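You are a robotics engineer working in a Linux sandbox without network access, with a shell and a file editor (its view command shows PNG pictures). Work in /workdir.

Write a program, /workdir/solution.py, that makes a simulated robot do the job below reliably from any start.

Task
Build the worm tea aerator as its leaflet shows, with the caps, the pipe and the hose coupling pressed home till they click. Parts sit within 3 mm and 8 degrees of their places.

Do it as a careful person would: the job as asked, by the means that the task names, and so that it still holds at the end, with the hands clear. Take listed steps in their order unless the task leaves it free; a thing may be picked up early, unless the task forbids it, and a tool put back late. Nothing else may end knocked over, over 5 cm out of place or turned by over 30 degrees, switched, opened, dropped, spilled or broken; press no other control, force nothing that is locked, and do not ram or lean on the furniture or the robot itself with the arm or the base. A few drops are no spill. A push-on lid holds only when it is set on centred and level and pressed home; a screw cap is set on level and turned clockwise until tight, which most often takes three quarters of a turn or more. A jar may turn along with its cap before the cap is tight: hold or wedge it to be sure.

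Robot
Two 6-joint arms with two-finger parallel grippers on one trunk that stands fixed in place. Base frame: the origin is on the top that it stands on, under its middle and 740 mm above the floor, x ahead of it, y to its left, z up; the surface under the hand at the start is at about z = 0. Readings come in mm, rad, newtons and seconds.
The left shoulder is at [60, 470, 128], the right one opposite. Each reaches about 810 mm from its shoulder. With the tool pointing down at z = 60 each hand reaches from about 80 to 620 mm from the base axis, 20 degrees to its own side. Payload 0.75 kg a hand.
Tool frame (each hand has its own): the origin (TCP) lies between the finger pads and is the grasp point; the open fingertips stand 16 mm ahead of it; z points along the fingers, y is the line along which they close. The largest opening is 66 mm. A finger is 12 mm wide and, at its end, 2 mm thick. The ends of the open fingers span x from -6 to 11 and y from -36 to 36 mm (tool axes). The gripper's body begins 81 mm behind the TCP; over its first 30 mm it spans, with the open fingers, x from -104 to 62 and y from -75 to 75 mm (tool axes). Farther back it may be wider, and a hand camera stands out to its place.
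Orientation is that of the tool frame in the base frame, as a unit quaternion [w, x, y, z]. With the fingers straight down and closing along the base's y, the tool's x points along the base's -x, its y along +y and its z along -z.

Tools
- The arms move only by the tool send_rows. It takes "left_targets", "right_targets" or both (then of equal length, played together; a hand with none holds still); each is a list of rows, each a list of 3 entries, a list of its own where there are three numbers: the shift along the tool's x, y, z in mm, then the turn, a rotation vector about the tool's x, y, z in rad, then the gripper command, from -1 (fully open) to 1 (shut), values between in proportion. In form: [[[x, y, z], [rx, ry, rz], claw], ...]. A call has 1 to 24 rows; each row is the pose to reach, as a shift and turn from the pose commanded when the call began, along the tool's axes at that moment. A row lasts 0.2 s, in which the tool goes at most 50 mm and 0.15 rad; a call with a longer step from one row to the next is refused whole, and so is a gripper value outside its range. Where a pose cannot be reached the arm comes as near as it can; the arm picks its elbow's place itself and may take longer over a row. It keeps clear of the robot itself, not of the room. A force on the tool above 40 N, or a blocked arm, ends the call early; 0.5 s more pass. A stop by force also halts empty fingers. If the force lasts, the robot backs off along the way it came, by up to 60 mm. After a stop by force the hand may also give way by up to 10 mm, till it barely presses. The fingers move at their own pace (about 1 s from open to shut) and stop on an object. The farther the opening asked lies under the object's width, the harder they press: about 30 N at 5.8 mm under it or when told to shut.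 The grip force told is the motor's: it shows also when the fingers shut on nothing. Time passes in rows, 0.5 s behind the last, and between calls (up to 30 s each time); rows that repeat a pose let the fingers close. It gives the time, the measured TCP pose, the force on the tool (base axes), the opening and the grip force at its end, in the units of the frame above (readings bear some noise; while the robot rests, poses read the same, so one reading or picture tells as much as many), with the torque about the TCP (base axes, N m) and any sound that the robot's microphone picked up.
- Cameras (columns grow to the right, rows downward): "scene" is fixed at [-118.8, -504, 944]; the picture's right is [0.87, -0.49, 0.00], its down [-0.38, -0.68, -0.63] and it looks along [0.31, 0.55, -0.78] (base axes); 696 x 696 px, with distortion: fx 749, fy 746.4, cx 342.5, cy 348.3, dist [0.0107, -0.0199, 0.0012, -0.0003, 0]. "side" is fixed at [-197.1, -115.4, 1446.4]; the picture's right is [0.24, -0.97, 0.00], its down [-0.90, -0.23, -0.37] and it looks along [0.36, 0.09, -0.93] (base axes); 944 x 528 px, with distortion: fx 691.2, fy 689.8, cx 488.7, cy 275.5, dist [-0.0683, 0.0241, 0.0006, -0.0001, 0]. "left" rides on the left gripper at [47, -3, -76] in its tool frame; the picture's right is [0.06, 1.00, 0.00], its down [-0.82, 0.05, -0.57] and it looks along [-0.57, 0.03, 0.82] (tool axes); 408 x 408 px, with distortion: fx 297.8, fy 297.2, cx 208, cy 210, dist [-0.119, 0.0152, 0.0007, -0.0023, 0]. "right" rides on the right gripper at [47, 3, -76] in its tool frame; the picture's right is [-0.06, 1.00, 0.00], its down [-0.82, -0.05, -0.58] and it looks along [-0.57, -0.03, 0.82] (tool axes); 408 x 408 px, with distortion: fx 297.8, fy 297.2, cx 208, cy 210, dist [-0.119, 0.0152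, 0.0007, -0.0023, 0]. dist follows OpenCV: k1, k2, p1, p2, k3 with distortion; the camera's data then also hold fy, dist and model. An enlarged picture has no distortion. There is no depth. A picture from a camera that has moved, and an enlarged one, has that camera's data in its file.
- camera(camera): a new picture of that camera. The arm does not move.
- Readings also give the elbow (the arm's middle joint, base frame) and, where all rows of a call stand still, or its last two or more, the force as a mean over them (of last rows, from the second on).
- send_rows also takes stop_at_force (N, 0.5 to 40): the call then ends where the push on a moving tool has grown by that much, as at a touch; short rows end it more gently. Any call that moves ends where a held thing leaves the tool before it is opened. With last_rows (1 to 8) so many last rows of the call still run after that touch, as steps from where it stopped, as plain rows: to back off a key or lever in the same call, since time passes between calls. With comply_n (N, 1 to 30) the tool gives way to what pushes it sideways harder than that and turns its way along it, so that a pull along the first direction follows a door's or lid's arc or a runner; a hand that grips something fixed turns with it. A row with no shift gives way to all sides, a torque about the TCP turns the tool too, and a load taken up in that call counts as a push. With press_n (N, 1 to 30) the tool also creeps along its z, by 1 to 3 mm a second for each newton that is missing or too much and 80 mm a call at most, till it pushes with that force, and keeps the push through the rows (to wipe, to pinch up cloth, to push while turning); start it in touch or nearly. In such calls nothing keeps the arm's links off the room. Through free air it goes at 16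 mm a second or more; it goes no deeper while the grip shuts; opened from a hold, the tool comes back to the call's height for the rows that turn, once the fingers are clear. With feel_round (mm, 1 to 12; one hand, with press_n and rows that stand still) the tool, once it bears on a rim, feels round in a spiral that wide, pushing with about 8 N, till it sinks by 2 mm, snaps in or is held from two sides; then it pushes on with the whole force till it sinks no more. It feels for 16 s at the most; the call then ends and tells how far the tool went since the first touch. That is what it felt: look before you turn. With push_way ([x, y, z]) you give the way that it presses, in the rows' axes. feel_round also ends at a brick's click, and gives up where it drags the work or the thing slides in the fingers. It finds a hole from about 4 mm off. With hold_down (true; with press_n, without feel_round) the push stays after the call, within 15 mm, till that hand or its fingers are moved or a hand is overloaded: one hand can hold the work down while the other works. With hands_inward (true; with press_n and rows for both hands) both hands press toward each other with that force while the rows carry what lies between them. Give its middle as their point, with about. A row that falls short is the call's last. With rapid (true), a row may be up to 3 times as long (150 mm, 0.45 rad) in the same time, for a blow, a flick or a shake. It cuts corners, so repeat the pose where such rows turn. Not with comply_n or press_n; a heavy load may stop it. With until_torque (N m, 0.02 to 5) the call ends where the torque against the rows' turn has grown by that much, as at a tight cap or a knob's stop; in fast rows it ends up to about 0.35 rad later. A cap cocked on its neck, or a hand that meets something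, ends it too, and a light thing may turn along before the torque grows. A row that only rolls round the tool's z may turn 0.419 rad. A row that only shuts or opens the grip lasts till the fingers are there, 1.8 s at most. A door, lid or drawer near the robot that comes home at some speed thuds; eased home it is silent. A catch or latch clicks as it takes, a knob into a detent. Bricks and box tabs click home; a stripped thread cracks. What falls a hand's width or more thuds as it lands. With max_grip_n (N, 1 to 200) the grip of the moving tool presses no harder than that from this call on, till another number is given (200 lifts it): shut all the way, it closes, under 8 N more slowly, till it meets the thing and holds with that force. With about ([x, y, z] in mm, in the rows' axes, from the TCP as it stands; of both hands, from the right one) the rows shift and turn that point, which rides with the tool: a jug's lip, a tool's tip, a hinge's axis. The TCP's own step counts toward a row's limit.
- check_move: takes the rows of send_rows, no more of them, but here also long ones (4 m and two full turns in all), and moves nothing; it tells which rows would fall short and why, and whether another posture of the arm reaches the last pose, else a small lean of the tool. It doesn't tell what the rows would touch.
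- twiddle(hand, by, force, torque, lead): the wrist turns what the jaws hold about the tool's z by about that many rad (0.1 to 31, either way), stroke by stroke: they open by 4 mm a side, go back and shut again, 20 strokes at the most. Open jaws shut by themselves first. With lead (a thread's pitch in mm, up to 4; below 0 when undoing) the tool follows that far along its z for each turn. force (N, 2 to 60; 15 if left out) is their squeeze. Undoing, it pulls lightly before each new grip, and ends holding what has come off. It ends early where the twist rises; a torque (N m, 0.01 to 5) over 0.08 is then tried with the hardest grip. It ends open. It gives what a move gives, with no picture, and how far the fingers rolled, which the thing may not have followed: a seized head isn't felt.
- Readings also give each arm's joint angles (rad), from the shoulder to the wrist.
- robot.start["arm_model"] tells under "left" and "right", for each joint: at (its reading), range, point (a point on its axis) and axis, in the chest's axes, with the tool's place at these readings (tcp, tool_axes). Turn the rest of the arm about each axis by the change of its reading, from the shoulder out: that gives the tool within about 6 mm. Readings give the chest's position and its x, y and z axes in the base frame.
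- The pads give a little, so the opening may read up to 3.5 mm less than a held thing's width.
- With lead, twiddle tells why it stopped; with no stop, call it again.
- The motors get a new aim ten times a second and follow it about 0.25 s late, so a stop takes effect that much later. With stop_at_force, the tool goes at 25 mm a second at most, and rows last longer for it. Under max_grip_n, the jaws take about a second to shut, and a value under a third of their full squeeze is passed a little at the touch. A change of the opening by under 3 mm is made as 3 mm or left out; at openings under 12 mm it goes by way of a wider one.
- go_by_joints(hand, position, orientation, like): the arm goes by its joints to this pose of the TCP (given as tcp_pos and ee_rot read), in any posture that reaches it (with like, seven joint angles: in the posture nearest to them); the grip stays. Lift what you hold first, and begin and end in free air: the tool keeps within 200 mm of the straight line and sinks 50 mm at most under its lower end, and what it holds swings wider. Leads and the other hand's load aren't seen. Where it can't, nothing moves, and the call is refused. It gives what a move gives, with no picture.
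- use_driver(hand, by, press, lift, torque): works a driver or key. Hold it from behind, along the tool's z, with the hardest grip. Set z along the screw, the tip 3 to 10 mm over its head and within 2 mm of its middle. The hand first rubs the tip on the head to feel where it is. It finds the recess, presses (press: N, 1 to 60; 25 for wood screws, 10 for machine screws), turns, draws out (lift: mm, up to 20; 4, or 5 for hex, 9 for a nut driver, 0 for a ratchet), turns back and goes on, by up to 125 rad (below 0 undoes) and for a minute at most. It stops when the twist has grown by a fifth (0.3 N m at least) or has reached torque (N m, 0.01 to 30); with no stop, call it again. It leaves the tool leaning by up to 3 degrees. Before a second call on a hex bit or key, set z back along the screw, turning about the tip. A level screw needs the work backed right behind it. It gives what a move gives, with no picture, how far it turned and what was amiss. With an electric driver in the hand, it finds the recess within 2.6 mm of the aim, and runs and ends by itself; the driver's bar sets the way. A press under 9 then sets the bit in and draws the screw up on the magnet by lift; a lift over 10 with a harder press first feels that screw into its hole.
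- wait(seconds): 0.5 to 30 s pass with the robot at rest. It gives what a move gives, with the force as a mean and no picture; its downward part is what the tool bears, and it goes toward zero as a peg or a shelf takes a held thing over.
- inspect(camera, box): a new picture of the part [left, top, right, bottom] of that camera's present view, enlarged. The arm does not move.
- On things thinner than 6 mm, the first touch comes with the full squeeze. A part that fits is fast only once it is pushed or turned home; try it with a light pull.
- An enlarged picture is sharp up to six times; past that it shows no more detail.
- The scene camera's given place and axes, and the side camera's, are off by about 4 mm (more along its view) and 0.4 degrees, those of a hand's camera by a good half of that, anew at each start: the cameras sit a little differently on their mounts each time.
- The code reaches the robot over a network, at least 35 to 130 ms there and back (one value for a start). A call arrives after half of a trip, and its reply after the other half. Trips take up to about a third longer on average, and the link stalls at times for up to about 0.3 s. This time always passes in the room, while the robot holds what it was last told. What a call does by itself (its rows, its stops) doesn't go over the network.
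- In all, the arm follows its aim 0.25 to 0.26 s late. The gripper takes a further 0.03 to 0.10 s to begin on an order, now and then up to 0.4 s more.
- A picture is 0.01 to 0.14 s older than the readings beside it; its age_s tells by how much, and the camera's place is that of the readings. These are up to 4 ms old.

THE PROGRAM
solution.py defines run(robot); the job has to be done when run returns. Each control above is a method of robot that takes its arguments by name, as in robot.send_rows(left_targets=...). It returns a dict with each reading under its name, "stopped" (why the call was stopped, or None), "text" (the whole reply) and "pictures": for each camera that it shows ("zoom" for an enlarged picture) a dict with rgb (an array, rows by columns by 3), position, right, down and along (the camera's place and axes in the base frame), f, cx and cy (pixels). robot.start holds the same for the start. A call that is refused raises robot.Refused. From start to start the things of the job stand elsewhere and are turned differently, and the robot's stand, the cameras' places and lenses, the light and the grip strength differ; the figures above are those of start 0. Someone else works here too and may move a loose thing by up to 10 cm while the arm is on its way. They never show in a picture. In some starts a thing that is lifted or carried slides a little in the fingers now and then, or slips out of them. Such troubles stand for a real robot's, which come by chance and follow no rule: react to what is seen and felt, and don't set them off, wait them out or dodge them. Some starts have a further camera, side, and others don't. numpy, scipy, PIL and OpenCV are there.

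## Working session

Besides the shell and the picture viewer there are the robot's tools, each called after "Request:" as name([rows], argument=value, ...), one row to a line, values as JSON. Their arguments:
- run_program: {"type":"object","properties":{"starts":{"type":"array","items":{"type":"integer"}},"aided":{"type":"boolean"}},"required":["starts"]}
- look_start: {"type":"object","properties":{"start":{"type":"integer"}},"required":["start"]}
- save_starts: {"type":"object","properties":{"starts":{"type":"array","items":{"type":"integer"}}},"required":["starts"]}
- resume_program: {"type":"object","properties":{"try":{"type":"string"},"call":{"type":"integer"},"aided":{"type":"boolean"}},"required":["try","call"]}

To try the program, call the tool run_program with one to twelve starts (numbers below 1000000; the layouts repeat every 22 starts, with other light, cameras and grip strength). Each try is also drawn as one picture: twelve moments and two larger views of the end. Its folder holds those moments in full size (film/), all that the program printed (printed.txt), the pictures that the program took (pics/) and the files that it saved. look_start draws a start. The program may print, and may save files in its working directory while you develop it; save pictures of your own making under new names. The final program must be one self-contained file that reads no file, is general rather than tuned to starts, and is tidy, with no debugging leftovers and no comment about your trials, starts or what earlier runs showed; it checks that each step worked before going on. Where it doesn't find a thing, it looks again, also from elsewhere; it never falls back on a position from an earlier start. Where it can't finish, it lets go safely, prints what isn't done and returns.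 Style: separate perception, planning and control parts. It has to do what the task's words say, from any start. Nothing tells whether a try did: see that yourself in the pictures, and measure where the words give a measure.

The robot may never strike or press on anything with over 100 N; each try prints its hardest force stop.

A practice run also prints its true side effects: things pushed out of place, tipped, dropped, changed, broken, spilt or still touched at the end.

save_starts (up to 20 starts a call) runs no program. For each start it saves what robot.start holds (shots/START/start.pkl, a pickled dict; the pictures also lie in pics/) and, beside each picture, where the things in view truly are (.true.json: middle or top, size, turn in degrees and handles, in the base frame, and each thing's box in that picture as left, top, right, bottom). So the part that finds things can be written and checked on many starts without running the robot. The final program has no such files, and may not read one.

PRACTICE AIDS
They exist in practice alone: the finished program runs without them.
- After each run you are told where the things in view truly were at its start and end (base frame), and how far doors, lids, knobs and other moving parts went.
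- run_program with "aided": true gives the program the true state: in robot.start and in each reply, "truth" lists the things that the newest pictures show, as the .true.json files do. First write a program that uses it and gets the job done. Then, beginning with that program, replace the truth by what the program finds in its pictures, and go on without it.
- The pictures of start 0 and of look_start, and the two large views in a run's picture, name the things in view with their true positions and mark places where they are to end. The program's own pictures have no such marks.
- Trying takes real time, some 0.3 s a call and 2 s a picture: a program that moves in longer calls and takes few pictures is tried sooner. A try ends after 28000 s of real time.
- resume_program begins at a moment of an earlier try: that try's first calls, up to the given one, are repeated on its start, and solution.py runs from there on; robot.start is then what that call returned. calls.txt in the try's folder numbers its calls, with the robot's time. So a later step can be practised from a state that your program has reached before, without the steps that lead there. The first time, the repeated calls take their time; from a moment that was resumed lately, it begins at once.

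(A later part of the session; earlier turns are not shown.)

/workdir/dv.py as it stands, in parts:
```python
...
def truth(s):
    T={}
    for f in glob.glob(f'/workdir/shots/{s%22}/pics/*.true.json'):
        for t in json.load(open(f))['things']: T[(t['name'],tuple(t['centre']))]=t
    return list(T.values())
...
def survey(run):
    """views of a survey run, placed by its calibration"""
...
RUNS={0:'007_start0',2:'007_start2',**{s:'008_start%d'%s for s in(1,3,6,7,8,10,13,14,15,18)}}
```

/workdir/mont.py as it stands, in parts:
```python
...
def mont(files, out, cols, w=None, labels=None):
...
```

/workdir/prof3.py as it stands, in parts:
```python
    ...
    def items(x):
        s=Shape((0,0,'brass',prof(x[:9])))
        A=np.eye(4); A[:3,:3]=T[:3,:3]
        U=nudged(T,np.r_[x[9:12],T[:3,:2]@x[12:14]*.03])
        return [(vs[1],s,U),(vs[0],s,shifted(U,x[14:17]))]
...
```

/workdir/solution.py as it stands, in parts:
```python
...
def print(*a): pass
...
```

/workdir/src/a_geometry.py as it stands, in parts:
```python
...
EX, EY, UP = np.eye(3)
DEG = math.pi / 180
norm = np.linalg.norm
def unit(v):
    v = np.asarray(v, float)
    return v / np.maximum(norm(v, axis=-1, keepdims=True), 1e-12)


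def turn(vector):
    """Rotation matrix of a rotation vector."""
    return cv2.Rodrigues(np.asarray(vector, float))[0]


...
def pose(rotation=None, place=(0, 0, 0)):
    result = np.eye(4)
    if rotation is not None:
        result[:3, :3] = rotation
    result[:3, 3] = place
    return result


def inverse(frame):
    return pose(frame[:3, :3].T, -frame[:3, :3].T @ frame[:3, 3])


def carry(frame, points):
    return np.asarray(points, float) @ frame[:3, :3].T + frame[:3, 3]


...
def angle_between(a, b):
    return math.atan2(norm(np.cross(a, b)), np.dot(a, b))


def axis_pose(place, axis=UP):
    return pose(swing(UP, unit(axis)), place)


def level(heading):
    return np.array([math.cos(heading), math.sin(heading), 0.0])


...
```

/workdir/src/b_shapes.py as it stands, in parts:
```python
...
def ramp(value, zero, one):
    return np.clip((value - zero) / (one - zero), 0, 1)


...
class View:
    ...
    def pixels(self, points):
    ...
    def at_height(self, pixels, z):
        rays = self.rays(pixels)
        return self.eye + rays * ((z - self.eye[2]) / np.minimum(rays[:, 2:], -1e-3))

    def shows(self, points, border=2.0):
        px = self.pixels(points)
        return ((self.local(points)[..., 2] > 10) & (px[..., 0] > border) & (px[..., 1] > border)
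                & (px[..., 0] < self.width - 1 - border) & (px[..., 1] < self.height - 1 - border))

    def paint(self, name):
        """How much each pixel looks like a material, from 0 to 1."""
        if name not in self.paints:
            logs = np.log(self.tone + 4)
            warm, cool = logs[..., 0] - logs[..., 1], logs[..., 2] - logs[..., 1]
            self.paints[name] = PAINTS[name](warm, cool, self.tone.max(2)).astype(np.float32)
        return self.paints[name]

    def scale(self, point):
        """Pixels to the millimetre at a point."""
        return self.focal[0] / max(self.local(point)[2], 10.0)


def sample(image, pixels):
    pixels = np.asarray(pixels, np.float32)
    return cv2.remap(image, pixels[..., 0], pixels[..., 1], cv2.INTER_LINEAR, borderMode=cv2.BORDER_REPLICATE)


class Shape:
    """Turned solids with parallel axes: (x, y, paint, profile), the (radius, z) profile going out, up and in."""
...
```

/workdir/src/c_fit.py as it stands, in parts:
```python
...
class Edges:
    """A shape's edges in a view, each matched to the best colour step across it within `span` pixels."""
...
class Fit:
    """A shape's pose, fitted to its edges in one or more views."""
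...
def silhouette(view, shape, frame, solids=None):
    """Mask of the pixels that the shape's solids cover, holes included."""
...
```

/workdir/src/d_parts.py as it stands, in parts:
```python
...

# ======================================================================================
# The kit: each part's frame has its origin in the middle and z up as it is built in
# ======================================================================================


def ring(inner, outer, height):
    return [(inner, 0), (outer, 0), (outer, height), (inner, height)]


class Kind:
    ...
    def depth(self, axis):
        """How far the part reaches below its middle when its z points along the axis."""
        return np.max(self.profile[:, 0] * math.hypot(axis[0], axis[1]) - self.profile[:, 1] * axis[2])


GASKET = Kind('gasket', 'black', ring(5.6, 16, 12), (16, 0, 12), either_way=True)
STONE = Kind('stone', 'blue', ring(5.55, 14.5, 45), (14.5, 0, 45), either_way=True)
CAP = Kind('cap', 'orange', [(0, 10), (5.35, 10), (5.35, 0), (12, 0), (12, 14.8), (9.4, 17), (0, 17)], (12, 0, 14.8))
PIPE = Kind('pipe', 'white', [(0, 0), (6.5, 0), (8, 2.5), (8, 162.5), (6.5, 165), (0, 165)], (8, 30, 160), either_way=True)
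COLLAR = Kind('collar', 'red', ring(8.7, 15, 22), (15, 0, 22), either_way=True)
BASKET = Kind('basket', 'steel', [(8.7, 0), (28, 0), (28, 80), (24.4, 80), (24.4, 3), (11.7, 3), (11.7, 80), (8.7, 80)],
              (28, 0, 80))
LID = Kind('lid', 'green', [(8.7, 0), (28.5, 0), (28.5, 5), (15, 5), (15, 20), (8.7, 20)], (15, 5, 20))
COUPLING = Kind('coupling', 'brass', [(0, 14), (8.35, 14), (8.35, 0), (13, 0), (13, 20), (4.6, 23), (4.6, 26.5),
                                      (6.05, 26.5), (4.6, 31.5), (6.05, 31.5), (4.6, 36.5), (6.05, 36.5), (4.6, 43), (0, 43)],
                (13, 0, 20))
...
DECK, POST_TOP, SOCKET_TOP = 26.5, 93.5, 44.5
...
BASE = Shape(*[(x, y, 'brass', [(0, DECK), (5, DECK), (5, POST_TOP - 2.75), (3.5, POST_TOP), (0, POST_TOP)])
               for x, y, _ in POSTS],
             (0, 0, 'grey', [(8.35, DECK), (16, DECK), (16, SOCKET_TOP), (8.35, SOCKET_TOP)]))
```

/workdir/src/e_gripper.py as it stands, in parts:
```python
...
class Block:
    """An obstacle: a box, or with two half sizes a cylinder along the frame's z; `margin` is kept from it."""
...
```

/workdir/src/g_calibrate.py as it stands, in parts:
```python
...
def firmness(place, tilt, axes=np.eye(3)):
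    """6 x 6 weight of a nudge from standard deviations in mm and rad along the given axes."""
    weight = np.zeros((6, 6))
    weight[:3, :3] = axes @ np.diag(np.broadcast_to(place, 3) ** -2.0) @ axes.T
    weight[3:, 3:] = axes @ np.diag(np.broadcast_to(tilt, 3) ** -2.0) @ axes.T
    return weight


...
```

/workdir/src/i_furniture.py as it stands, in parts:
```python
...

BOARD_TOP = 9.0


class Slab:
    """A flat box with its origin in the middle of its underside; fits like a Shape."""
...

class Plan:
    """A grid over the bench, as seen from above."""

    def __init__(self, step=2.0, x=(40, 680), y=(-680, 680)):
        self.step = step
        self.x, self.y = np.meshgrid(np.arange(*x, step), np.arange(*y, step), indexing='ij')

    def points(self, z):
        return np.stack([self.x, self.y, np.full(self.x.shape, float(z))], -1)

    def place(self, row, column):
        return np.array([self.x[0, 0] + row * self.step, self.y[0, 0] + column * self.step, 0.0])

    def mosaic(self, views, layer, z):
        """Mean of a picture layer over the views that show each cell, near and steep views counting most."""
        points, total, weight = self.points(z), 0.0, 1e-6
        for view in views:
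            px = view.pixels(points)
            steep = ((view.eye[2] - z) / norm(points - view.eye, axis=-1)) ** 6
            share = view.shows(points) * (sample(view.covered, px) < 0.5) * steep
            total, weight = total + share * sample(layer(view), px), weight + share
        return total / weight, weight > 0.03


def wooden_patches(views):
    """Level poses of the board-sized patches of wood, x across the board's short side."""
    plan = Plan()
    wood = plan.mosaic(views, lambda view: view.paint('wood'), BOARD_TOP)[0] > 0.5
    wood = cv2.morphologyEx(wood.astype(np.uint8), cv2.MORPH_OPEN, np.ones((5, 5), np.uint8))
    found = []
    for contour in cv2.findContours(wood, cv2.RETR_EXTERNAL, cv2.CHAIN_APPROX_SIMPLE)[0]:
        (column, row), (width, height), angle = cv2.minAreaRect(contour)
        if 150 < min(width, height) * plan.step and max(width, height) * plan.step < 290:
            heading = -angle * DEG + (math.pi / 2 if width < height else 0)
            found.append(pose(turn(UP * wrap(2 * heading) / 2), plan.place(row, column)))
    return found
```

```bash
cd /workdir
cat > tmp/tex.py <<'E'
import sys; sys.path.insert(0,'/workdir')
from meas import *
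ims=[]
for s in(0,1,3,6,10,13,15,18):
    V,arms,base=survey(RUNS[s]); c=np.array([t['centre'] for t in truth(s) if t['name']=='mesh basket'][0])
    S=[v for v in V if v.tag in('survey','find') and v.side=='right' and v.shows(c,40) and sample(cv2.dilate(v.covered,np.ones((31,31))),v.pixels(c)[None,None])[0,0]<.5]
    S.sort(key=lambda v:angle_between(v.eye-c,UP))
    for v in (S[0],S[-1]):
        g=np.log(v.rgb.astype(np.float32).mean(2)+15)
        d=np.abs(cv2.GaussianBlur(g,(0,0),.6)-cv2.GaussianBlur(g,(0,0),1.6))
        t=cv2.medianBlur(np.clip(d*4000,0,255).astype(np.uint8),15)
        u,w=v.pixels(c).astype(int); u=np.clip(u,80,328); w=np.clip(w,80,328)
        ims+=[v.rgb[w-80:w+80,u-80:u+80],np.dstack([t]*3)[w-80:w+80,u-80:u+80]]
mont(ims,'tmp/m.png',8,170)
E
python tmp/tex.py
```

```text
(no output)
```

View /workdir/tmp/m.png

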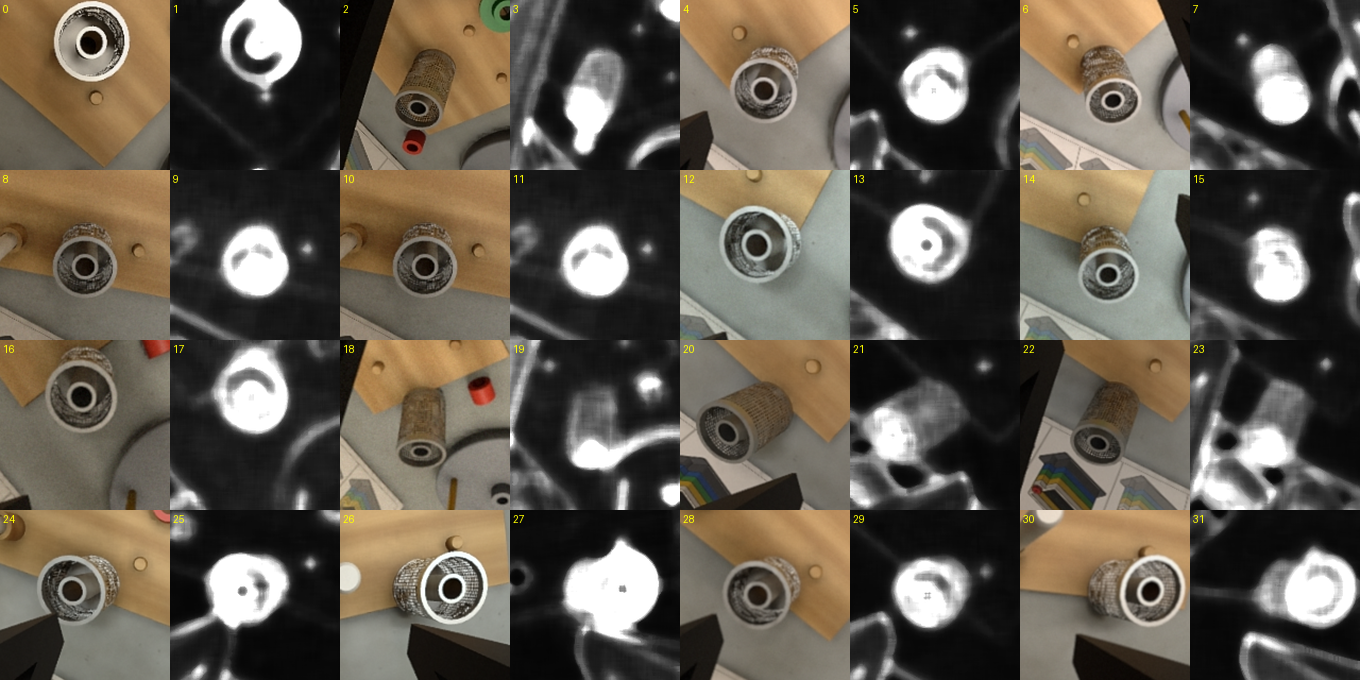

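```bash
cd /workdir; python - <<'E'
s=open('src/b_shapes.py').read()
s=s.replace('''    def scale(self, point):''','''    def mesh(self):
        """How much each pixel looks like fine, colourless wire mesh."""
        grey = np.log(self.rgb.astype(np.float32).mean(2) + 15)
        grain = max(1.0, self.focal[0] / 600)
        detail = np.abs(cv2.GaussianBlur(grey, (0, 0), 0.6 * grain) - cv2.GaussianBlur(grey, (0, 0), 1.6 * grain))
        detail = cv2.medianBlur(np.clip(detail * 4000, 0, 255).astype(np.uint8), 2 * int(5 * grain) + 1)
        usual = np.percentile(detail[::4, ::4], 20)
        return ramp(detail - usual, 20, 50).astype(np.float32) * cv2.blur(self.paint('steel'), (5, 5))

    def scale(self, point):''')
s=s.replace('''        if name not in self.paints:
''','''        if name == 'mesh' and name not in self.paints:
            self.paints[name] = self.mesh()
        if name not in self.paints:
''')
open('src/b_shapes.py','w').write(s)
s=open('src/i_furniture.py').read()
s=s.replace("BOARD_TOP = 9.0\n",'''# ======================================================================================
# Perception: what stands on the bench besides the parts
# ======================================================================================

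BOARD_TOP = 9.0
''')
s=s.replace('''class Plan:''','''def pegs(*rows):
    return [(x, y, 'wood', [(0, BOARD_TOP), (r, BOARD_TOP), (r, BOARD_TOP + h), (0, BOARD_TOP + h)])
            for x, ys, r, h in rows for y in ys]


BOARD = Slab(99.5, 119.5)
HOLDER, HOLDER_TOP = np.array([60.0, -75.0, 0.0]), 40.0
SMALL_PEGS = Shape(*pegs(*[(x, (-93, -31, 31, 93), 4.5, h) for x, h in ((-65, 6), (0, 6), (66, 14))]))
LARGE_PEGS = Shape(*pegs((-50, (-80, 0, 80), 6.5, 9), (50, (60,), 6.5, 9)),
                   (*HOLDER[:2], 'wood', np.array(ring(9.15, 13.6, HOLDER_TOP - BOARD_TOP)) + [0, BOARD_TOP]))
LEAFLET_SLOPE, LEAFLET_SLANT = 54 * DEG, 300.0


class Board:
    """One of the two wooden trays that the kit came on."""

    def __init__(self, frame, pegs):
        self.frame, self.pegs = frame, pegs

    def covers(self, point, border=0.0):
        return np.all(np.abs(carry(inverse(self.frame), point)[:2]) < BOARD.half[:2] + border)

    def blocks(self):
        found = [Block(self.frame @ pose(None, UP * (BOARD_TOP - 20) / 2), (*BOARD.half[:2], (BOARD_TOP + 20) / 2))]
        for x, y, profile in self.pegs.solids:
            found.append(column(*carry(self.frame, (x, y, 0))[:2], *profile.max(0)))
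        return found

    def refit(self, view):
        fit = Fit([view], BOARD, self.frame, spans=(7 * view.scale(self.frame[:3, 3]) ** 0.5, 5, 3, 2),
                  belief=(self.frame, firmness([3, 3, 0.3], [0.001, 0.001, 0.01])))
        if fit.count > 25 and fit.score > 0.4:
            self.frame = levelled(fit.frame)


def levelled(frame):
    return pose(turn(UP * math.atan2(frame[1, 0], frame[0, 0])), frame[:3, 3] * [1, 1, 0])


class Plan:''')
a=s.index("def wooden_patches")
s=s[:a]+'''def find_boards(views):
    """The boards, from board-sized patches of wood; their pegs tell which is which and how it is turned."""
    plan = Plan()
    wood = plan.mosaic(views, lambda view: view.paint('wood'), BOARD_TOP)[0] > 0.5
    wood = cv2.morphologyEx(wood.astype(np.uint8), cv2.MORPH_OPEN, np.ones((5, 5), np.uint8))
    boards = []
    for contour in cv2.findContours(wood, cv2.RETR_EXTERNAL, cv2.CHAIN_APPROX_SIMPLE)[0]:
        (column, row), sides, angle = cv2.minAreaRect(contour)
        middle = plan.place(row, column)
        if min(sides) * plan.step < 150 or max(sides) * plan.step > 290 or abs(middle[1]) > 540:
            continue
        near = sorted(views, key=lambda view: -view.shows(middle) / norm(view.eye - middle))[:5]
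        turned = [pose(turn(UP * (quarter - angle) * DEG), middle) for quarter in (0, 90)]
        frame = levelled(max((Fit(near, BOARD, guess, spans=(12, 8, 5, 2.5, 2),
                                  belief=(guess, firmness([10, 10, 1], [0.003, 0.003, 0.1]))) for guess in turned),
                             key=lambda fit: fit.score).frame)
        options = [Board(frame @ pose(turn(UP * half)), pegs) for half in (0, math.pi) for pegs in (SMALL_PEGS, LARGE_PEGS)]
        boards.append(max(options, key=lambda board: peg_evidence(near, board)))
    return boards


def peg_evidence(views, board):
    """Mean strength of the colour steps along the pegs' edges, the taller pegs counting more."""
    matches = [m for m in (Edges(view, board.pegs, board.frame, 2.5, spacing=2.0) for view in views) if m.count]
    return sum(m.merit.sum() for m in matches) / (sum(m.count for m in matches) + 10)


def find_leaflets(views):
    """Frames at the middle of the leaflets' lower edges, where the bench's grey steps up to the paper's white."""
    plan = Plan(x=(300, 700))
    light, seen = plan.mosaic(views, lambda view: np.log(view.tone[..., 2] + 10), 3.0)
    plain = plan.mosaic(views, lambda view: view.paint('grey'), 3.0)[0] * seen
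    light, plain = (cv2.blur(layer.astype(np.float32), (3, 4)) for layer in (light, plain))
    rise = np.roll(light, -3, 0) - np.roll(light, 4, 0)
    rise = np.clip(rise, -0.1, 0.2) * np.roll(plain, -3, 0) * np.roll(plain, 4, 0)
    rows, columns = np.indices(rise.shape, dtype=np.float32)
    span, found = int(410 / plan.step), []
    for _ in range(2):
        best = (0.045, None)
        for slope in np.arange(-0.25, 0.25, 0.006):
            slanted = cv2.remap(rise, columns, rows + slope * (columns - rise.shape[1] / 2).astype(np.float32), cv2.INTER_LINEAR)
            total = cv2.blur(slanted, (span, 1), borderType=cv2.BORDER_CONSTANT)
            row, column = np.unravel_index(np.argmax(total), total.shape)
            if total[row, column] > best[0]:
                best = (total[row, column], (row + slope * (column - rise.shape[1] / 2), column, slope))
        if best[1]:
            row, column, slope = best[1]
            found.append(pose(turn(-UP * math.atan(slope)), plan.place(row, column)))
            rise[:, max(column - span // 2 - 10, 0):column + span // 2 + 10] = 0
    return found


def leaflet_block(frame):
    face = frame @ pose(turn(EY * (math.pi / 2 - LEAFLET_SLOPE))) @ pose(None, (30, 0, LEAFLET_SLANT / 2))
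    return Block(face, (30, 245, LEAFLET_SLANT / 2), margin=4.0)


def find_pots(views):
    """Middles of the patches of earthenware that are too wide to be parts."""
    plan = Plan(step=3.0)
    clay = plan.mosaic(views, lambda view: np.maximum(view.paint('orange'), view.paint('red')), 40.0)[0] > 0.45
    width, found = cv2.distanceTransform(clay.astype(np.uint8), cv2.DIST_L2, 3) * plan.step, []
    while width.max() > 22:
        row, column = np.unravel_index(np.argmax(width), width.shape)
        found.append(plan.place(row, column))
        cv2.circle(width, (int(column), int(row)), int(36 / plan.step), 0, -1)
    return found
'''
open('src/i_furniture.py','w').write(s)
E
cat > tmp/furn.py <<'E'
import sys; sys.path.insert(0,'/workdir')
from meas import *
from i_furniture import *
import time
for s,r in RUNS.items():
    V,arms,base=survey(r); S=[v for v in V if v.tag in('survey','find')]
    t=time.time(); B=find_boards(S); t1=time.time(); L=find_leaflets(S); t2=time.time(); P=find_pots(S); t3=time.time()
    b=base[:3,3]; yaw=lambda T:round(math.atan2(T[1,0],T[0,0])/DEG,1)
    pipe=[t['centre'] for t in truth(s) if t['name']=='air pipe'][0]
    print(s,[(len(x.pegs.solids),yaw(x.frame),[round(peg_evidence(S,Board(x.frame@pose(turn(UP*h)),p)),2) for h in(0,math.pi) for p in (SMALL_PEGS,LARGE_PEGS)] if s<4 else '') for x in B],[(carry(x.frame,HOLDER)-pipe)[:2] for x in B if x.pegs is LARGE_PEGS],[((T[:3,3]-b)[:2].round(),yaw(T)) for T in L],len(P),np.array([t1-t,t2-t1,t3-t2]))
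E
python tmp/furn.py | sed 's/np.float..//g; s/array//g'
```

```text
Traceback (most recent call last):
  File "/workdir/tmp/furn.py", line 7, in <module>
    t=time.time(); B=find_boards(S); t1=time.time(); L=find_leaflets(S); t2=time.time(); P=find_pots(S); t3=time.time()
                     ~~~~~~~~~~~^^^
  File "/workdir/src/i_furniture.py", line 104, in find_boards
    near = sorted(views, key=lambda view: -view.shows(middle) / norm(view.eye - middle))[:5]
           ~~~~~~^^^^^^^^^^^^^^^^^^^^^^^^^^^^^^^^^^^^^^^^^^^^^^^^^^^^^^^^^^^^^^^^^^^^^^^
  File "/workdir/src/i_furniture.py", line 104, in <lambda>
    near = sorted(views, key=lambda view: -view.shows(middle) / norm(view.eye - middle))[:5]
                                          ^^^^^^^^^^^^^^^^^^^
TypeError: The numpy boolean negative, the `-` operator, is not supported, use the `~` operator or the logical_not function instead.
```

```bash
cd /workdir; sed -i 's|key=lambda view: -view.shows(middle) / norm(view.eye - middle))|key=lambda view: (not view.shows(middle), norm(view.eye - middle)))|' src/i_furniture.py; python tmp/furn.py | sed 's/np.float..//g; s/array//g'
```

```text
Traceback (most recent call last):
  File "/workdir/tmp/furn.py", line 7, in <module>
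    t=time.time(); B=find_boards(S); t1=time.time(); L=find_leaflets(S); t2=time.time(); P=find_pots(S); t3=time.time()
                                                       ~~~~~~~~~~~~~^^^
  File "/workdir/src/i_furniture.py", line 133, in find_leaflets
    slanted = cv2.remap(rise, columns, rows + slope * (columns - rise.shape[1] / 2).astype(np.float32), cv2.INTER_LINEAR)
cv2.error: OpenCV(4.12.0) /io/opencv/modules/imgproc/src/imgwarp.cpp:1821: error: (-215:Assertion failed) ((map1.type() == CV_32FC2 || map1.type() == CV_16SC2) && map2.empty()) || (map1.type() == CV_32FC1 && map2.type() == CV_32FC1) in function 'remap'
```

```bash
cd /workdir; sed -i 's|slanted = cv2.remap(rise, columns, rows + slope \* (columns - rise.shape\[1\] / 2).astype(np.float32), cv2.INTER_LINEAR)|slanted = sample(rise, np.stack([columns, rows + slope * (columns - rise.shape[1] / 2)], -1))|; s|np.indices(rise.shape, dtype=np.float32)|np.indices(rise.shape)|' src/i_furniture.py; python tmp/furn.py | sed 's/np.float..//g; s/array//g'
```

```text
0 [(12, 0.3, [(0.32), (0.16), (0.3), (0.15)]), (5, 0.7, [(0.13), (0.29), (0.14), (0.16)])] [([-0.07,  2.35])] [(([ 173., -224.]), 0.6), (([167., 240.]), 2.6)] 6 [0.89 0.96 0.4 ]
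2 [(5, -0.5, [(0.12), (0.24), (0.13), (0.13)]), (12, 0.0, [(0.35), (0.13), (0.32), (0.1)])] [([2.01, 0.28])] [(([ 174., -228.]), 0.9), (([170., 226.]), -0.1)] 6 [0.87 0.93 0.47]
1 [(12, -0.0, [(0.34), (0.14), (0.32), (0.12)]), (5, -11.8, [(0.12), (0.3), (0.12), (0.15)])] [([-3.97, -0.75])] [(([ 171., -229.]), 0.2), (([167., 225.]), 0.2)] 6 [0.86 0.99 0.48]
3 [(12, -0.2, [(0.35), (0.15), (0.33), (0.14)]), (5, 20.3, [(0.15), (0.29), (0.15), (0.17)])] [([ 0.09, -0.32])] [(([ 170., -229.]), 0.2), (([170., 225.]), -0.1)] 6 [0.9  1.02 0.49]
6 [(12, 0.7, ''), (5, 10.7, '')] [([7.21, 3.  ])] [(([ 174., -224.]), 1.3), (([172., 222.]), 0.6)] 6 [0.88 0.99 0.48]
7 [(5, 0.8, ''), (12, 0.7, '')] [([11.16,  3.65])] [(([ 176., -229.]), 1.9), (([178., 219.]), 0.6)] 6 [0.89 0.96 0.48]
8 [(5, 3.2, ''), (12, 0.3, '')] [([ 1.31, -1.44])] [(([ 175., -232.]), 0.9), (([176., 236.]), 1.3)] 6 [0.87 0.92 0.46]
10 [(5, -1.1, ''), (12, 0.2, '')] [([ 2.78, -1.45])] [(([ 172., -226.]), 0.9), (([178., 220.]), -0.5)] 6 [0.84 0.92 0.49]
13 [(12, -0.2, ''), (5, -4.6, '')] [([-6.4 ,  0.21])] [(([176., 223.]), -0.8), (([ 171., -225.]), -0.5)] 6 [0.85 1.   0.48]
14 [(5, 0.5, ''), (12, -0.1, '')] [([6.12, 3.11])] [(([ 175., -223.]), 0.9), (([167., 245.]), -0.8)] 6 [0.95 0.98 0.47]
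15 [(12, -0.7, ''), (5, 9.7, '')] [([-9.46, -5.46])] [(([ 170., -237.]), -0.8), (([174., 221.]), -0.8)] 7 [0.95 0.95 0.48]
18 [(12, -0.5, ''), (5, -8.7, '')] [([-5.83, -0.03])] [(([ 171., -228.]), -0.1), (([174., 224.]), -0.8)] 7 [0.9  0.95 0.47]
```

```bash
cd /workdir; cat > src/j_spot.py <<'E'
from i_furniture import *  # DEV

# ======================================================================================
# Perception: finding a part in a picture
# ======================================================================================


def resting_axes(kind):
    """Ways in which a part may have come to rest: upright, propped up, lying and upside down."""
    propped = [unit(UP + 0.4 * level(k * math.pi / 3)) for k in range(6)]
    lying = [level(k * math.pi / 8) for k in range(8)]
    axes = [UP] + propped + lying
    return axes if kind.either_way else axes + [-axis for axis in axes]


def colour_layer(view, kind):
    return view.paint('mesh' if kind is BASKET else kind.paint)


def filled(mask):
    contours = cv2.findContours(mask.astype(np.uint8), cv2.RETR_EXTERNAL, cv2.CHAIN_APPROX_SIMPLE)[0]
    return cv2.drawContours(np.zeros(mask.shape, np.uint8), contours, -1, 1, -1)


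class Patch:
    """The pixels of a kind's colour around one place, holes filled, and those that nothing hides."""

    def __init__(self, view, kind, pixel, radius, hidden, taken=False):
        self.view, self.kind = view, kind
        near = cv2.circle(np.zeros(hidden.shape, np.uint8), (int(pixel[0]), int(pixel[1])), int(radius), 1, -1)
        self.open = near & ~hidden
        self.mask = filled(self.open & ~np.asarray(taken) & (colour_layer(view, kind) > 0.45)) & self.open
        count, labels, stats, middles = cv2.connectedComponentsWithStats(self.mask)
        self.middle = np.array(pixel, float)
        if count > 1:
            best = 1 + np.argmax(stats[1:, 4] / (1 + (norm(middles[1:] - pixel, axis=1) / radius * 3) ** 2))
            self.mask, self.middle = (labels == best).astype(np.uint8), middles[best]

    def outline(self, frame):
        return silhouette(self.view, self.kind.shape, frame) & self.open

    def overlap(self, frame):
        outline = self.outline(frame)
        return cv2.countNonZero(outline & self.mask) / max(cv2.countNonZero(outline | self.mask), 1)

    def guess(self, axis, ground):
        """The part with this axis, resting at the given height, laid over the patch."""
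        z, pixel = ground + self.kind.depth(axis), self.middle
        for _ in range(2):
            frame = axis_pose(self.view.at_height(pixel, z)[0], axis)
            moments = cv2.moments(self.outline(frame), True)
            if moments['m00']:
                pixel = pixel + self.middle - np.array([moments['m10'], moments['m01']]) / moments['m00']
        return axis_pose(self.view.at_height(pixel, z)[0], axis)


def refine(view, kind, frame, others, slack=4.0, tilt=0.3):
    """Fit a part from a guess that may be `slack` mm off."""
    first = float(np.clip(slack * view.scale(frame[:3, 3]), 4, 24))
    spans = [span for span in (first, 0.7 * first, 0.45 * first, 0.25 * first) if span > 3.2] + [3, 2]
    belief = (frame, firmness([2 * slack, 2 * slack, slack], tilt))
    return Fit([view], kind.shape, frame, spans, belief, others)


def identify(patch, ground, others, known=None, thorough=False):
    """The pose that best explains a patch: its fit, with `overlap` and `merit` added."""
    view, kind = patch.view, patch.kind

    def judged(guess):
        fit = refine(view, kind, guess, others)
        fit.overlap = patch.overlap(fit.frame)
        afloat = abs(fit.frame[2, 3] - kind.depth(fit.frame[:3, 2]) - ground)
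        fit.merit = fit.score + 0.5 * fit.overlap - 0.02 * max(afloat - 9, 0)
        return fit

    fits = [] if known is None else [judged(known)]
    if fits and fits[0].score > 0.7 and fits[0].overlap > 0.8 and not thorough:
        return fits[0]
    guesses = sorted((patch.guess(axis, ground) for axis in resting_axes(kind)), key=patch.overlap, reverse=True)
    if patch.overlap(guesses[0]) < 0.45 and not fits:
        return None
    tried = []
    for guess in guesses:
        if len(tried) < (8 if thorough else 5) and all(guess[:3, 2] @ axis < 0.97 for axis in tried):
            fits.append(judged(guess))
            tried += [fits[-1].frame[:3, 2]]
    return max(fits, key=lambda fit: fit.merit)


def seeds(view, kind, free, scale):
    """Pixels amid patches of the kind's colour that are about as large as the part, the best first."""
    size = kind.radius * scale
    mask = filled(free & (colour_layer(view, kind) > 0.45))
    width = cv2.distanceTransform(cv2.copyMakeBorder(mask, 1, 1, 1, 1, cv2.BORDER_CONSTANT), cv2.DIST_L2, 3)[1:-1, 1:-1]
    least = 0.5 * min(kind.radius, kind.half + 4) * scale
    wide = cv2.dilate((width > 1.9 * size).astype(np.uint8), np.ones((int(5 * size) | 1,) * 2, np.uint8))
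    width, found = cv2.GaussianBlur(width * (1 - wide), (0, 0), 1.5), []
    while width.max() > least and len(found) < 8:
        row, column = np.unravel_index(np.argmax(width), width.shape)
        found.append(np.array([column, row]))
        cv2.circle(width, (int(column), int(row)), int(1.3 * size), 0, -1)
    return found
E
cat > src/k_scene.py <<'E'
from j_spot import *  # DEV

# ======================================================================================
# Perception: all that is known of the bench
# ======================================================================================


class Part:
    def __init__(self, kind, frame, sharpness=0.0):
        self.kind, self.sharpness = kind, sharpness
        self.frame = frame
        self.sightings = []

    @property
    def frame(self):
        return self._frame

    @frame.setter
    def frame(self, frame):
        axis = frame[:3, 2]
        self._frame = axis_pose(frame[:3, 3], -axis if self.kind.either_way and axis[2] < 0 else axis)

    @property
    def middle(self):
        return self.frame[:3, 3]

    @property
    def axis(self):
        return self.frame[:3, 2]

    def block(self, margin=0.0):
        return Block(self.frame, (self.kind.radius, self.kind.half), margin)


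class Scene:
    def __init__(self):
        self.base = None
        self.boards, self.leaflets, self.pots = [], [], []
        self.loose = []
        self.built = []                      # (kind, pose on the base)

    def ground(self, point):
        """Height of what lies under a point; halfway on a board's edge."""
        if self.base is not None and norm((point - self.base[:3, 3])[:2]) < DECK_RADIUS:
            return DECK
        return sum(BOARD_TOP / 2 * board.covers(point, border) for board in self.boards for border in (-12, 12))

    def on_bench(self, points):
        """Could a loose part lie at these points?"""
        x, y = points[..., 0], points[..., 1]
        free = (x > -60) & (x < 640) & (np.abs(y) < 640) & (np.hypot(x, y) > 62) & (np.hypot(x - 60, np.abs(y) - 470) > 100)
        for leaflet in self.leaflets:
            local = carry(inverse(leaflet), points)
            free &= (local[..., 0] < 12) | (np.abs(local[..., 1]) > 245)
        for pot in self.pots:
            free &= np.hypot(x - pot[0], y - pot[1]) > 42
        return free

    def assembly(self):
        """Shapes and poses of the base and of what is built on it."""
        return [] if self.base is None else [(BASE, self.base)] + [(kind.shape, self.base @ seat) for kind, seat in self.built]

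    def neighbours(self, point, without=None):
        """Shapes and poses that may hide a part at the point."""
        shapes = [(part.kind.shape, part.frame) for part in self.loose
                  if part is not without and norm((part.middle - point)[:2]) < 3 * part.kind.size + 30]
        shapes += [(board.pegs, board.frame) for board in self.boards if board.covers(point, 30)]
        return shapes + [item for item in self.assembly() if norm((item[1][:3, 3] - point)[:2]) < 150]

    def observe(self, view, kinds, thorough=False):
        """Bring the loose parts of these kinds up to date with a picture; returns those that it shows."""
        grid = np.stack(np.meshgrid(np.arange(4, view.width, 8), np.arange(4, view.height, 8)), -1)
        spots = view.at_height(grid, 12.0).reshape(*grid.shape[:2], 3)
        near = self.on_bench(spots) & (norm(spots - view.eye, axis=-1) < 1.35 * view.eye[2] + 40)
        hidden = view.covered > 0.5
        for shape, frame in self.assembly():
            hidden |= cv2.dilate(silhouette(view, shape, frame), np.ones((5, 5), np.uint8)) > 0
        free = cv2.resize(near.astype(np.uint8), (view.width, view.height), interpolation=cv2.INTER_NEAREST) & ~hidden
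        scale, seen = view.scale(view.at_height(np.array([view.width, view.height]) / 2, 12.0)[0]), []
        taken = np.zeros(hidden.shape, bool)
        for kind in sorted(kinds, key=SEARCH_ORDER.index):
            for pixel in seeds(view, kind, free & ~taken, scale):
                if not taken[pixel[1], pixel[0]]:
                    part = self.spot(view, kind, pixel, hidden, taken, seen, thorough)
                    if part:
                        seen.append(part)
                        taken |= cv2.dilate(silhouette(view, kind.shape, part.frame), np.ones((3, 3), np.uint8)) > 0
        self.loose = [part for part in self.loose
                      if part in seen or part.kind not in kinds or not self.is_gone(view, part, hidden | taken)]
        return seen

    def spot(self, view, kind, pixel, hidden, taken, seen, thorough):
        point = view.at_height(pixel, 5 + kind.half)[0]
        same = [part for part in self.loose if part.kind is kind and part not in seen]
        known = min(same, key=lambda part: norm(part.middle - point), default=None)
        if known and norm((known.middle - point)[:2]) > kind.size + 6:
            known = None
        patch = Patch(view, kind, pixel, (2 if kind is COUPLING else 1.6) * kind.size * view.scale(point), hidden | taken)
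        fit = identify(patch, self.ground(point), self.neighbours(point, known), known and known.frame, thorough)
        if not fit:
            return None
        whole = silhouette(view, kind.shape, fit.frame)
        rim = carry(fit.frame, [(kind.radius * x, kind.radius * y, z) for x, y in ((1, 0), (0, 1), (-1, 0), (0, -1))
                                for z in (-kind.half, kind.half)])
        shown = (whole & ~hidden & ~taken).sum() / max(whole.sum(), 1) * view.shows(rim).mean()
        self.last = (kind.name, fit.frame[:3, 3], fit.frame[:3, 2], fit.score, fit.overlap, fit.merit, shown)  # DEV
        getattr(self, 'log', []).append(self.last)  # DEV
        if fit.merit < LEAST_MERIT.get(kind, 0.85) or shown < 0.6:
            return None
        sharpness = view.scale(point) ** 0.5 * shown ** 2 * fit.merit ** 2
        part = known or Part(kind, fit.frame)
        if sharpness > 0.8 * part.sharpness or norm(part.middle - fit.frame[:3, 3]) > 12:
            part.frame, part.sharpness = fit.frame, sharpness
        part.sightings.append((view, fit))
        if not known:
            self.loose.append(part)
        return part

    def is_gone(self, view, part, hidden):
        """Does the picture show the part's place bare?"""
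        whole = silhouette(view, part.kind.shape, part.frame) > 0
        shown = whole & ~hidden
        if not view.shows(part.middle, 12) or shown.sum() <= 0.6 * whole.sum():
            return False
        return colour_layer(view, part.kind)[shown].mean() < 0.15


SEARCH_ORDER = (STONE, LID, COLLAR, CAP, COUPLING, BASKET, GASKET)
LEAST_MERIT = {BASKET: 0.7}
E
sed -i 's/^DECK, POST_TOP, SOCKET_TOP = .*/DECK_RADIUS, DECK, POST_TOP, SOCKET_TOP = 98.0, 26.5, 93.5, 44.5/' src/d_parts.py
cat > det.py <<'E'
from meas import *
from k_scene import *
import time
NM={'rubber gasket':GASKET,'air stone':STONE,'stone cap':CAP,'air pipe':PIPE,'spacer collar':COLLAR,'mesh basket':BASKET,'basket lid':LID}
def build(s):
    V,arms,base=survey(RUNS[s]); S=[v for v in V if v.tag in('survey','find')]
    sc=Scene(); sc.base=base; sc.boards=find_boards(S); sc.leaflets=find_leaflets(S); sc.pots=find_pots(S); sc.log=[]
    t=time.time()
    for v in S: sc.observe(v,SEARCH_ORDER)
    return sc,V,arms,time.time()-t
def compare(s,sc,verbose=True):
    T=[t for t in truth(s) if t['name'] in NM and t['name']!='air pipe']; used=[]; out=[]
    for t in T:
        c=np.array(t['centre']); P=[p for p in sc.loose if p.kind is NM[t['name']] and norm(p.middle-c)<25]
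        if not P: out.append('MISS %s %s'%(t['name'],c)); continue
        p=min(P,key=lambda p:norm(p.middle-c)); used.append(p); tilt=angle_between(p.axis,UP)/DEG; tt=t['tilt']
        if p.kind.either_way: tt=min(tt,180-tt)
        if abs(tilt-tt)>8 or abs(p.middle[2]-c[2])>6: out.append('%s %s d%s tilt %d/%d n%d'%(p.kind.name,c,(p.middle-c).round(),tilt,tt,len(p.sightings)))
    for p in sc.loose:
        if p not in used: out.append('EXTRA %s %s %s n%d m%.2f'%(p.kind.name,p.middle.round(),p.axis.round(1),len(p.sightings),max(f.merit for _,f in p.sightings)))
    print(s,*out,sep='\n   ')
if __name__=='__main__':
    for s in map(int,sys.argv[1:]):
        sc,V,arms,t=build(s); print('time',round(t,1)); compare(s,sc); pickle.dump(sc.log,open(f'tmp/det{s}.pkl','wb'))
E
(python det.py 0 1 2 > tmp/o1 2>&1 & python det.py 3 6 7 >tmp/o2 2>&1; wait); cat tmp/o1 tmp/o2
```

```text
time 8.5
0
   EXTRA coupling [ 214. -340.   11.] [-0.7 -0.7 -0. ] n2 m1.14
time 7.6
1
   EXTRA coupling [ 315. -285.   19.] [ 1.  -0.2 -0. ] n2 m1.09
time 8.1
2
   EXTRA coupling [ 401. -464.   24.] [ 0.1 -0.5  0.9] n1 m0.85
time 7.7
3
   lid [ 215. -333.   16.] d[ 2.  2. -6.] tilt 11/12 n2
   cap [203. 144.   9.] d[-0.  2.  2.] tilt 163/0 n5
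   EXTRA coupling [ 203. -264.   14.] [1.  0.1 0.1] n4 m1.19
   EXTRA gasket [ 106. -555.   11.] [-0.3 -0.   1. ] n1 m0.87
   EXTRA gasket [ 361. -257.   20.] [ 0.1 -0.4  0.9] n1 m0.96
time 9.0
6
   cap [196. 132.   9.] d[1. 0. 2.] tilt 163/0 n7
   EXTRA coupling [ 388. -497.   12.] [-0.8  0.6  0. ] n3 m1.10
   EXTRA gasket [ 414. -207.   11.] [-0.4 -0.   0.9] n1 m1.01
   EXTRA gasket [ 383. -203.   16.] [ 0.2 -0.4  0.9] n1 m0.98
time 7.9
7
   EXTRA gasket [ 412. -226.   16.] [ 0.3 -0.3  0.9] n1 m0.87
   EXTRA basket [418. 620.  28.] [ 0.  -1.  -0.3] n1 m0.95
   EXTRA basket [554. 609.  29.] [ 1.  0. -0.] n1 m0.88
   EXTRA coupling [ 283. -463.   12.] [ 0.5 -0.9  0. ] n3 m1.10
   EXTRA gasket [ 426. -286.   20.] [0.9 0.  0.3] n1 m0.89
```

```bash
cd /workdir; python - <<'E'
s=open('src/k_scene.py').read()
a=s.index("    def observe(self"); b=s.index("    def spot(self")
s=s[:a]+'''    def observe(self, view, kinds=SEARCH_ORDER, thorough=False):
        """Bring the loose parts of these kinds up to date with a picture; returns those that it shows."""
        grid = np.stack(np.meshgrid(np.arange(4, view.width, 8), np.arange(4, view.height, 8)), -1)
        spots = view.at_height(grid, 12.0).reshape(*grid.shape[:2], 3)
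        near = self.on_bench(spots) & (norm(spots - view.eye, axis=-1) < 1.35 * view.eye[2] + 40)
        free = cv2.resize(near.astype(np.uint8), (view.width, view.height), interpolation=cv2.INTER_NEAREST)
        hidden = view.covered > 0.5
        for shape, frame in self.assembly() + [(POT, pose(None, pot)) for pot in self.pots]:
            hidden |= footprint(view, shape, frame)
        scale, seen = view.scale(view.at_height(np.array([view.width, view.height]) / 2, 12.0)[0]), []
        for kind in SEARCH_ORDER:
            if kind in kinds:
                for pixel in seeds(view, kind, free & ~hidden, scale):
                    part = not hidden[pixel[1], pixel[0]] and self.spot(view, kind, pixel, hidden, seen, thorough)
                    if part:
                        seen.append(part)
                        hidden |= footprint(view, kind.shape, part.sightings[-1][1].frame)
            for part in [part for part in self.loose if part.kind is kind and part not in seen]:
                if self.is_gone(view, part, hidden):
                    self.loose.remove(part)
                else:
                    hidden |= footprint(view, kind.shape, part.frame)
        return seen

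'''+s[b:]
s=s.replace("def spot(self, view, kind, pixel, hidden, taken, seen, thorough)","def spot(self, view, kind, pixel, hidden, seen, thorough)").replace("hidden | taken)","hidden)").replace(" & ~hidden & ~taken"," & ~hidden")
a=s.index("\n\nSEARCH_ORDER = "); s=s[:a]
s=s.replace("\n\nclass Part:","""
SEARCH_ORDER = (BASKET, STONE, COUPLING, COLLAR, LID, CAP, GASKET)      # tall parts hide low ones
LEAST_MERIT = {BASKET: 0.7}
POT = Shape((0, 0, 'orange', [(0, 0), (28, 0), (38, 60), (0, 60)]))


def footprint(view, shape, frame):
    return cv2.dilate(silhouette(view, shape, frame), np.ones((5, 5), np.uint8)) > 0


class Part:""",1)
open('src/k_scene.py','w').write(s)
s=open('src/j_spot.py').read()
s=s.replace("hidden, taken=False)","hidden)").replace("self.open & ~np.asarray(taken) & ","self.open & ")
open('src/j_spot.py','w').write(s)
s=open('det.py').read()
s=s.replace("    for v in S: sc.observe(v,SEARCH_ORDER)","    for k in (SEARCH_ORDER[:1],SEARCH_ORDER[1:]):\n        for v in S: sc.observe(v,k)")
s=s.replace("pickle.dump(sc.log,open(f'tmp/det{s}.pkl','wb'))","""zooms(s,sc,V)""")
s=s.replace("if __name__","""def zooms(s,sc,V):
    T={tuple(t['centre']):t for t in truth(s)}; ms=[]
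    for i,v in enumerate(V):
        if not isinstance(v.tag,tuple) or v.tag[0]=='air pipe' or (v.tag[0]=='brass' and abs(v.tag[1][1])>600): continue
        k=NM.get(v.tag[0],COUPLING); c=np.array(v.tag[1]); sc.log=[]; t0=time.time()
        seen=[p for p in sc.observe(v,[k],True) if norm(p.middle-c)<28]
        if not seen: print('   zoom',i,'none',k.name,c,[(np.round(l[3:],2)) for l in sc.log]); continue
        f=seen[0].sightings[-1][1]; tilt=angle_between(f.frame[:3,2],UP)/DEG; tt=90 if k is COUPLING else T[v.tag[1]]['tilt']
        if k.either_way: tt=min(tt,180-tt); tilt=min(tilt,180-tilt)
        ms.append((k.name[:3],round(float(f.merit),2)))
        if abs(tilt-tt)>3.5 or f.merit<1: print('   zoom',i,k.name,c,'tilt %d/%d'%(tilt,tt),'score %.2f iou %.2f t %.1f'%(f.score,f.overlap,time.time()-t0))
if __name__""")
open('det.py','w').write(s)
E
(python det.py 0 1 2 3 6 7 > tmp/o1 2>&1 & python det.py 8 10 13 14 15 18 >tmp/o2 2>&1; wait); cat tmp/o1 tmp/o2 | grep -v "^time"
```

```text
0
   MISS air stone [355. 490.  23.]
   EXTRA basket [355. 489.  40.] [ 0. -0. -1.] n1 m0.73
   EXTRA coupling [ 214. -340.   11.] [-0.7 -0.7 -0. ] n2 m1.14
   zoom 13 none stone [408. 496.  23.] []
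   zoom 15 none stone [355. 490.  23.] []
   zoom 25 basket [ 328. -175.   49.] tilt 178/0 score 0.53 iou 0.84 t 0.3
   zoom 33 basket [ 328. -175.   49.] tilt 178/0 score 0.63 iou 0.91 t 0.3
   zoom 41 basket [ 328. -175.   49.] tilt 174/0 score 0.75 iou 0.92 t 0.3
   zoom 43 none basket [ 328. -175.   49.] [array([0.55, 0.76, 0.92, 0.5 ])]
1
   MISS air stone [468. 147.  23.]
   MISS air stone [418. 358.  32.]
   EXTRA basket [431. 147.  28.] [ 0.8 -0.6  0. ] n1 m0.75
   EXTRA basket [436. 367.  55.] [ 0.5 -0.   0.9] n1 m0.71
   EXTRA coupling [ 315. -285.   19.] [ 1.  -0.2 -0. ] n2 m1.09
   zoom 14 none stone [418. 358.  32.] []
   zoom 24 none stone [468. 147.  23.] []
   zoom 28 gasket [374. 280.  15.] tilt 12/0 score 0.62 iou 0.98 t 0.2
   zoom 45 none coupling [ 314. -283.   12.] []
2
   MISS rubber gasket [321. 185.  15.]
   EXTRA basket [347. 182.  57.] [-0.4  0.  -0.9] n1 m0.72
   EXTRA coupling [ 401. -464.   24.] [ 0.1 -0.5  0.9] n1 m0.85
   zoom 29 cap [274. 312.  18.] tilt 179/0 score 0.59 iou 0.99 t 0.2
   zoom 35 none collar [ 281. -287.   20.] []
   zoom 44 basket [ 346. -205.   49.] tilt 179/0 score 0.81 iou 0.88 t 0.3
   zoom 46 collar [ 281. -287.   20.] tilt 6/0 score 0.74 iou 0.99 t 0.2
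3
   MISS air stone [450. 301.  23.]
   lid [ 215. -333.   16.] d[ 2.  2. -6.] tilt 11/12 n2
   cap [203. 144.   9.] d[-0.  2.  2.] tilt 163/0 n5
   EXTRA basket [470. 283.  48.] [-0.1  0.4 -0.9] n1 m0.71
   EXTRA coupling [ 203. -264.   14.] [1.  0.1 0.1] n4 m1.19
   EXTRA gasket [ 106. -555.   11.] [-0.3 -0.   1. ] n1 m0.87
   zoom 18 cap [211. 424.   9.] tilt 179/0 score 0.69 iou 0.98 t 0.2
   zoom 28 none stone [450. 301.  23.] []
   zoom 34 coupling [ 198. -268.   12.] tilt 83/90 score 0.87 iou 0.84 t 0.3
   zoom 38 coupling [ 198. -264.   12.] tilt 79/90 score 0.61 iou 0.91 t 0.3
   zoom 42 coupling [ 200. -264.   12.] tilt 83/90 score 0.84 iou 0.87 t 0.3
   zoom 48 coupling [ 196. -267.   12.] tilt 82/90 score 0.82 iou 0.95 t 0.3
6
   MISS air stone [309. 242.  32.]
   basket [ 389. -221.   49.] d[ 5.  4. -1.] tilt 179/0 n5
   cap [196. 132.   9.] d[1. 0. 2.] tilt 163/0 n7
   EXTRA basket [322. 231.  57.] [-0.3  0.4 -0.9] n1 m0.80
   EXTRA coupling [ 388. -497.   12.] [-0.8  0.6  0. ] n3 m1.10
   zoom 17 none stone [309. 242.  32.] []
   zoom 21 none stone [357. 191.  32.] [array([0.95, 0.95, 1.43, 0.51])]
   zoom 37 collar [ 284. -273.   20.] tilt 0/0 score 0.63 iou 0.73 t 0.2
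   zoom 45 basket [ 389. -221.   49.] tilt 179/0 score 0.66 iou 0.88 t 0.3
   zoom 48 none coupling [ 386. -394.   12.] []
   zoom 49 basket [ 389. -221.   49.] tilt 179/0 score 0.71 iou 0.92 t 0.3
7
   basket [ 394. -239.   49.] d[10.  5. -1.] tilt 178/0 n3
   EXTRA basket [418. 620.  28.] [ 0.  -1.  -0.3] n1 m0.95
   EXTRA basket [554. 609.  29.] [ 1.  0. -0.] n1 m0.88
   EXTRA coupling [ 283. -463.   12.] [ 0.5 -0.9  0. ] n3 m1.10
   EXTRA gasket [ 426. -286.   20.] [0.9 0.  0.3] n1 m0.89
   zoom 35 collar [ 228. -388.   20.] tilt 15/0 score 0.47 iou 0.89 t 0.2
   zoom 39 none coupling [-102. -329.   12.] []
8
   EXTRA basket [420. 619.  29.] [ 0.  -1.  -0.2] n1 m0.78
   zoom 17 cap [263. 128.  18.] tilt 178/0 score 0.70 iou 0.98 t 0.2
   zoom 28 gasket [355. 327.  15.] tilt 10/0 score 0.72 iou 0.97 t 0.3
   zoom 37 none coupling [ 233. -400.   12.] []
   zoom 38 basket [ 351. -183.   49.] tilt 159/0 score 0.46 iou 0.76 t 0.4
   zoom 46 basket [ 351. -183.   49.] tilt 179/0 score 0.51 iou 0.85 t 0.3
10
   basket [ 301. -153.   45.] d[ 1. -2. -7.] tilt 170/13 n7
   EXTRA coupling [ 149. -245.   11.] [0.8 0.6 0. ] n2 m1.15
   EXTRA gasket [213. -87.  39.] [0.4 0.6 0.7] n1 m1.04
   zoom 30 basket [ 301. -153.   45.] tilt 167/13 score 0.55 iou 0.79 t 0.3
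   zoom 36 none coupling [ 143. -255.   12.] [array([0.53, 0.74, 0.9 , 0.5 ])]
   zoom 41 none basket [ 301. -153.   45.] [array([0.45, 0.71, 0.81, 1.  ])]
   zoom 46 basket [ 301. -153.   45.] tilt 159/13 score 0.47 iou 0.80 t 0.3
   zoom 48 none coupling [ 485. -165.   12.] []
   zoom 49 none coupling [485. -72.  12.] []
13
   gasket [428. 362.  15.] d[-6.  3.  5.] tilt 10/0 n1
   basket [ 484. -263.   45.] d[ 4. -1.  1.] tilt 156/12 n2
   EXTRA coupling [ 320. -407.   20.] [-1.  -0.2  0. ] n4 m1.21
   zoom 41 none basket [ 484. -263.   45.] [array([0.32, 0.6 , 0.62, 0.75]), array([0.37, 0.58, 0.66, 1.  ])]
   zoom 44 basket [ 484. -263.   45.] tilt 177/12 score 0.47 iou 0.71 t 0.3
14
   MISS air stone [444. 449.  32.]
   MISS air stone [495. 423.  23.]
   basket [ 424. -228.   49.] d[ 4.  1. 10.] tilt 160/0 n3
   EXTRA basket [463. 447.  52.] [-0.4  0.  -0.9] n1 m0.73
   EXTRA basket [ 540. -582.   28.] [1. 0. 0.] n1 m0.82
   EXTRA coupling [ 423. -334.   13.] [-0.8  0.6  0. ] n3 m1.15
   EXTRA gasket [425. -40.  42.] [-0.6  0.8  0.3] n1 m0.91
   EXTRA gasket [ 437. -324.   21.] [ 0.  -1.   0.1] n1 m0.95
   zoom 12 none stone [444. 449.  32.] [array([0.95, 0.98, 1.43, 0.25])]
   zoom 27 cap [296. 326.  18.] tilt 179/0 score 0.60 iou 0.99 t 0.2
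   zoom 29 none stone [495. 423.  23.] []
   zoom 41 collar [ 347. -118.   20.] tilt 13/0 score 0.62 iou 0.98 t 0.2
   zoom 42 basket [ 424. -228.   49.] tilt 157/0 score 0.46 iou 0.75 t 0.4
   zoom 50 none coupling [ 411. -327.   12.] []
15
   collar [ 273. -314.   20.] d[-7. -5. -0.] tilt 9/0 n2
   basket [ 376. -342.   49.] d[-8. -5. -2.] tilt 177/0 n3
   EXTRA coupling [ 210. -490.   18.] [ 0.6 -0.8  0. ] n2 m1.27
   zoom 18 cap [276.  74.  18.] tilt 178/0 score 0.71 iou 0.98 t 0.2
   zoom 31 basket [ 376. -342.   49.] tilt 179/0 score 0.63 iou 0.95 t 0.3
   zoom 46 collar [ 273. -314.   20.] tilt 8/0 score 0.68 iou 0.98 t 0.2
18
   basket [ 376. -326.   49.] d[-6.  0.  2.] tilt 179/0 n2
   cap [207. 147.  14.] d[-0. -6.  2.] tilt 86/34 n5
   EXTRA coupling [ 197. -405.   22.] [-0.8  0.6 -0. ] n2 m1.10
   zoom 50 basket [ 376. -326.   49.] tilt 179/0 score 0.61 iou 0.92 t 0.3
   zoom 55 basket [ 376. -326.   49.] tilt 178/0 score 0.72 iou 0.87 t 0.3
```

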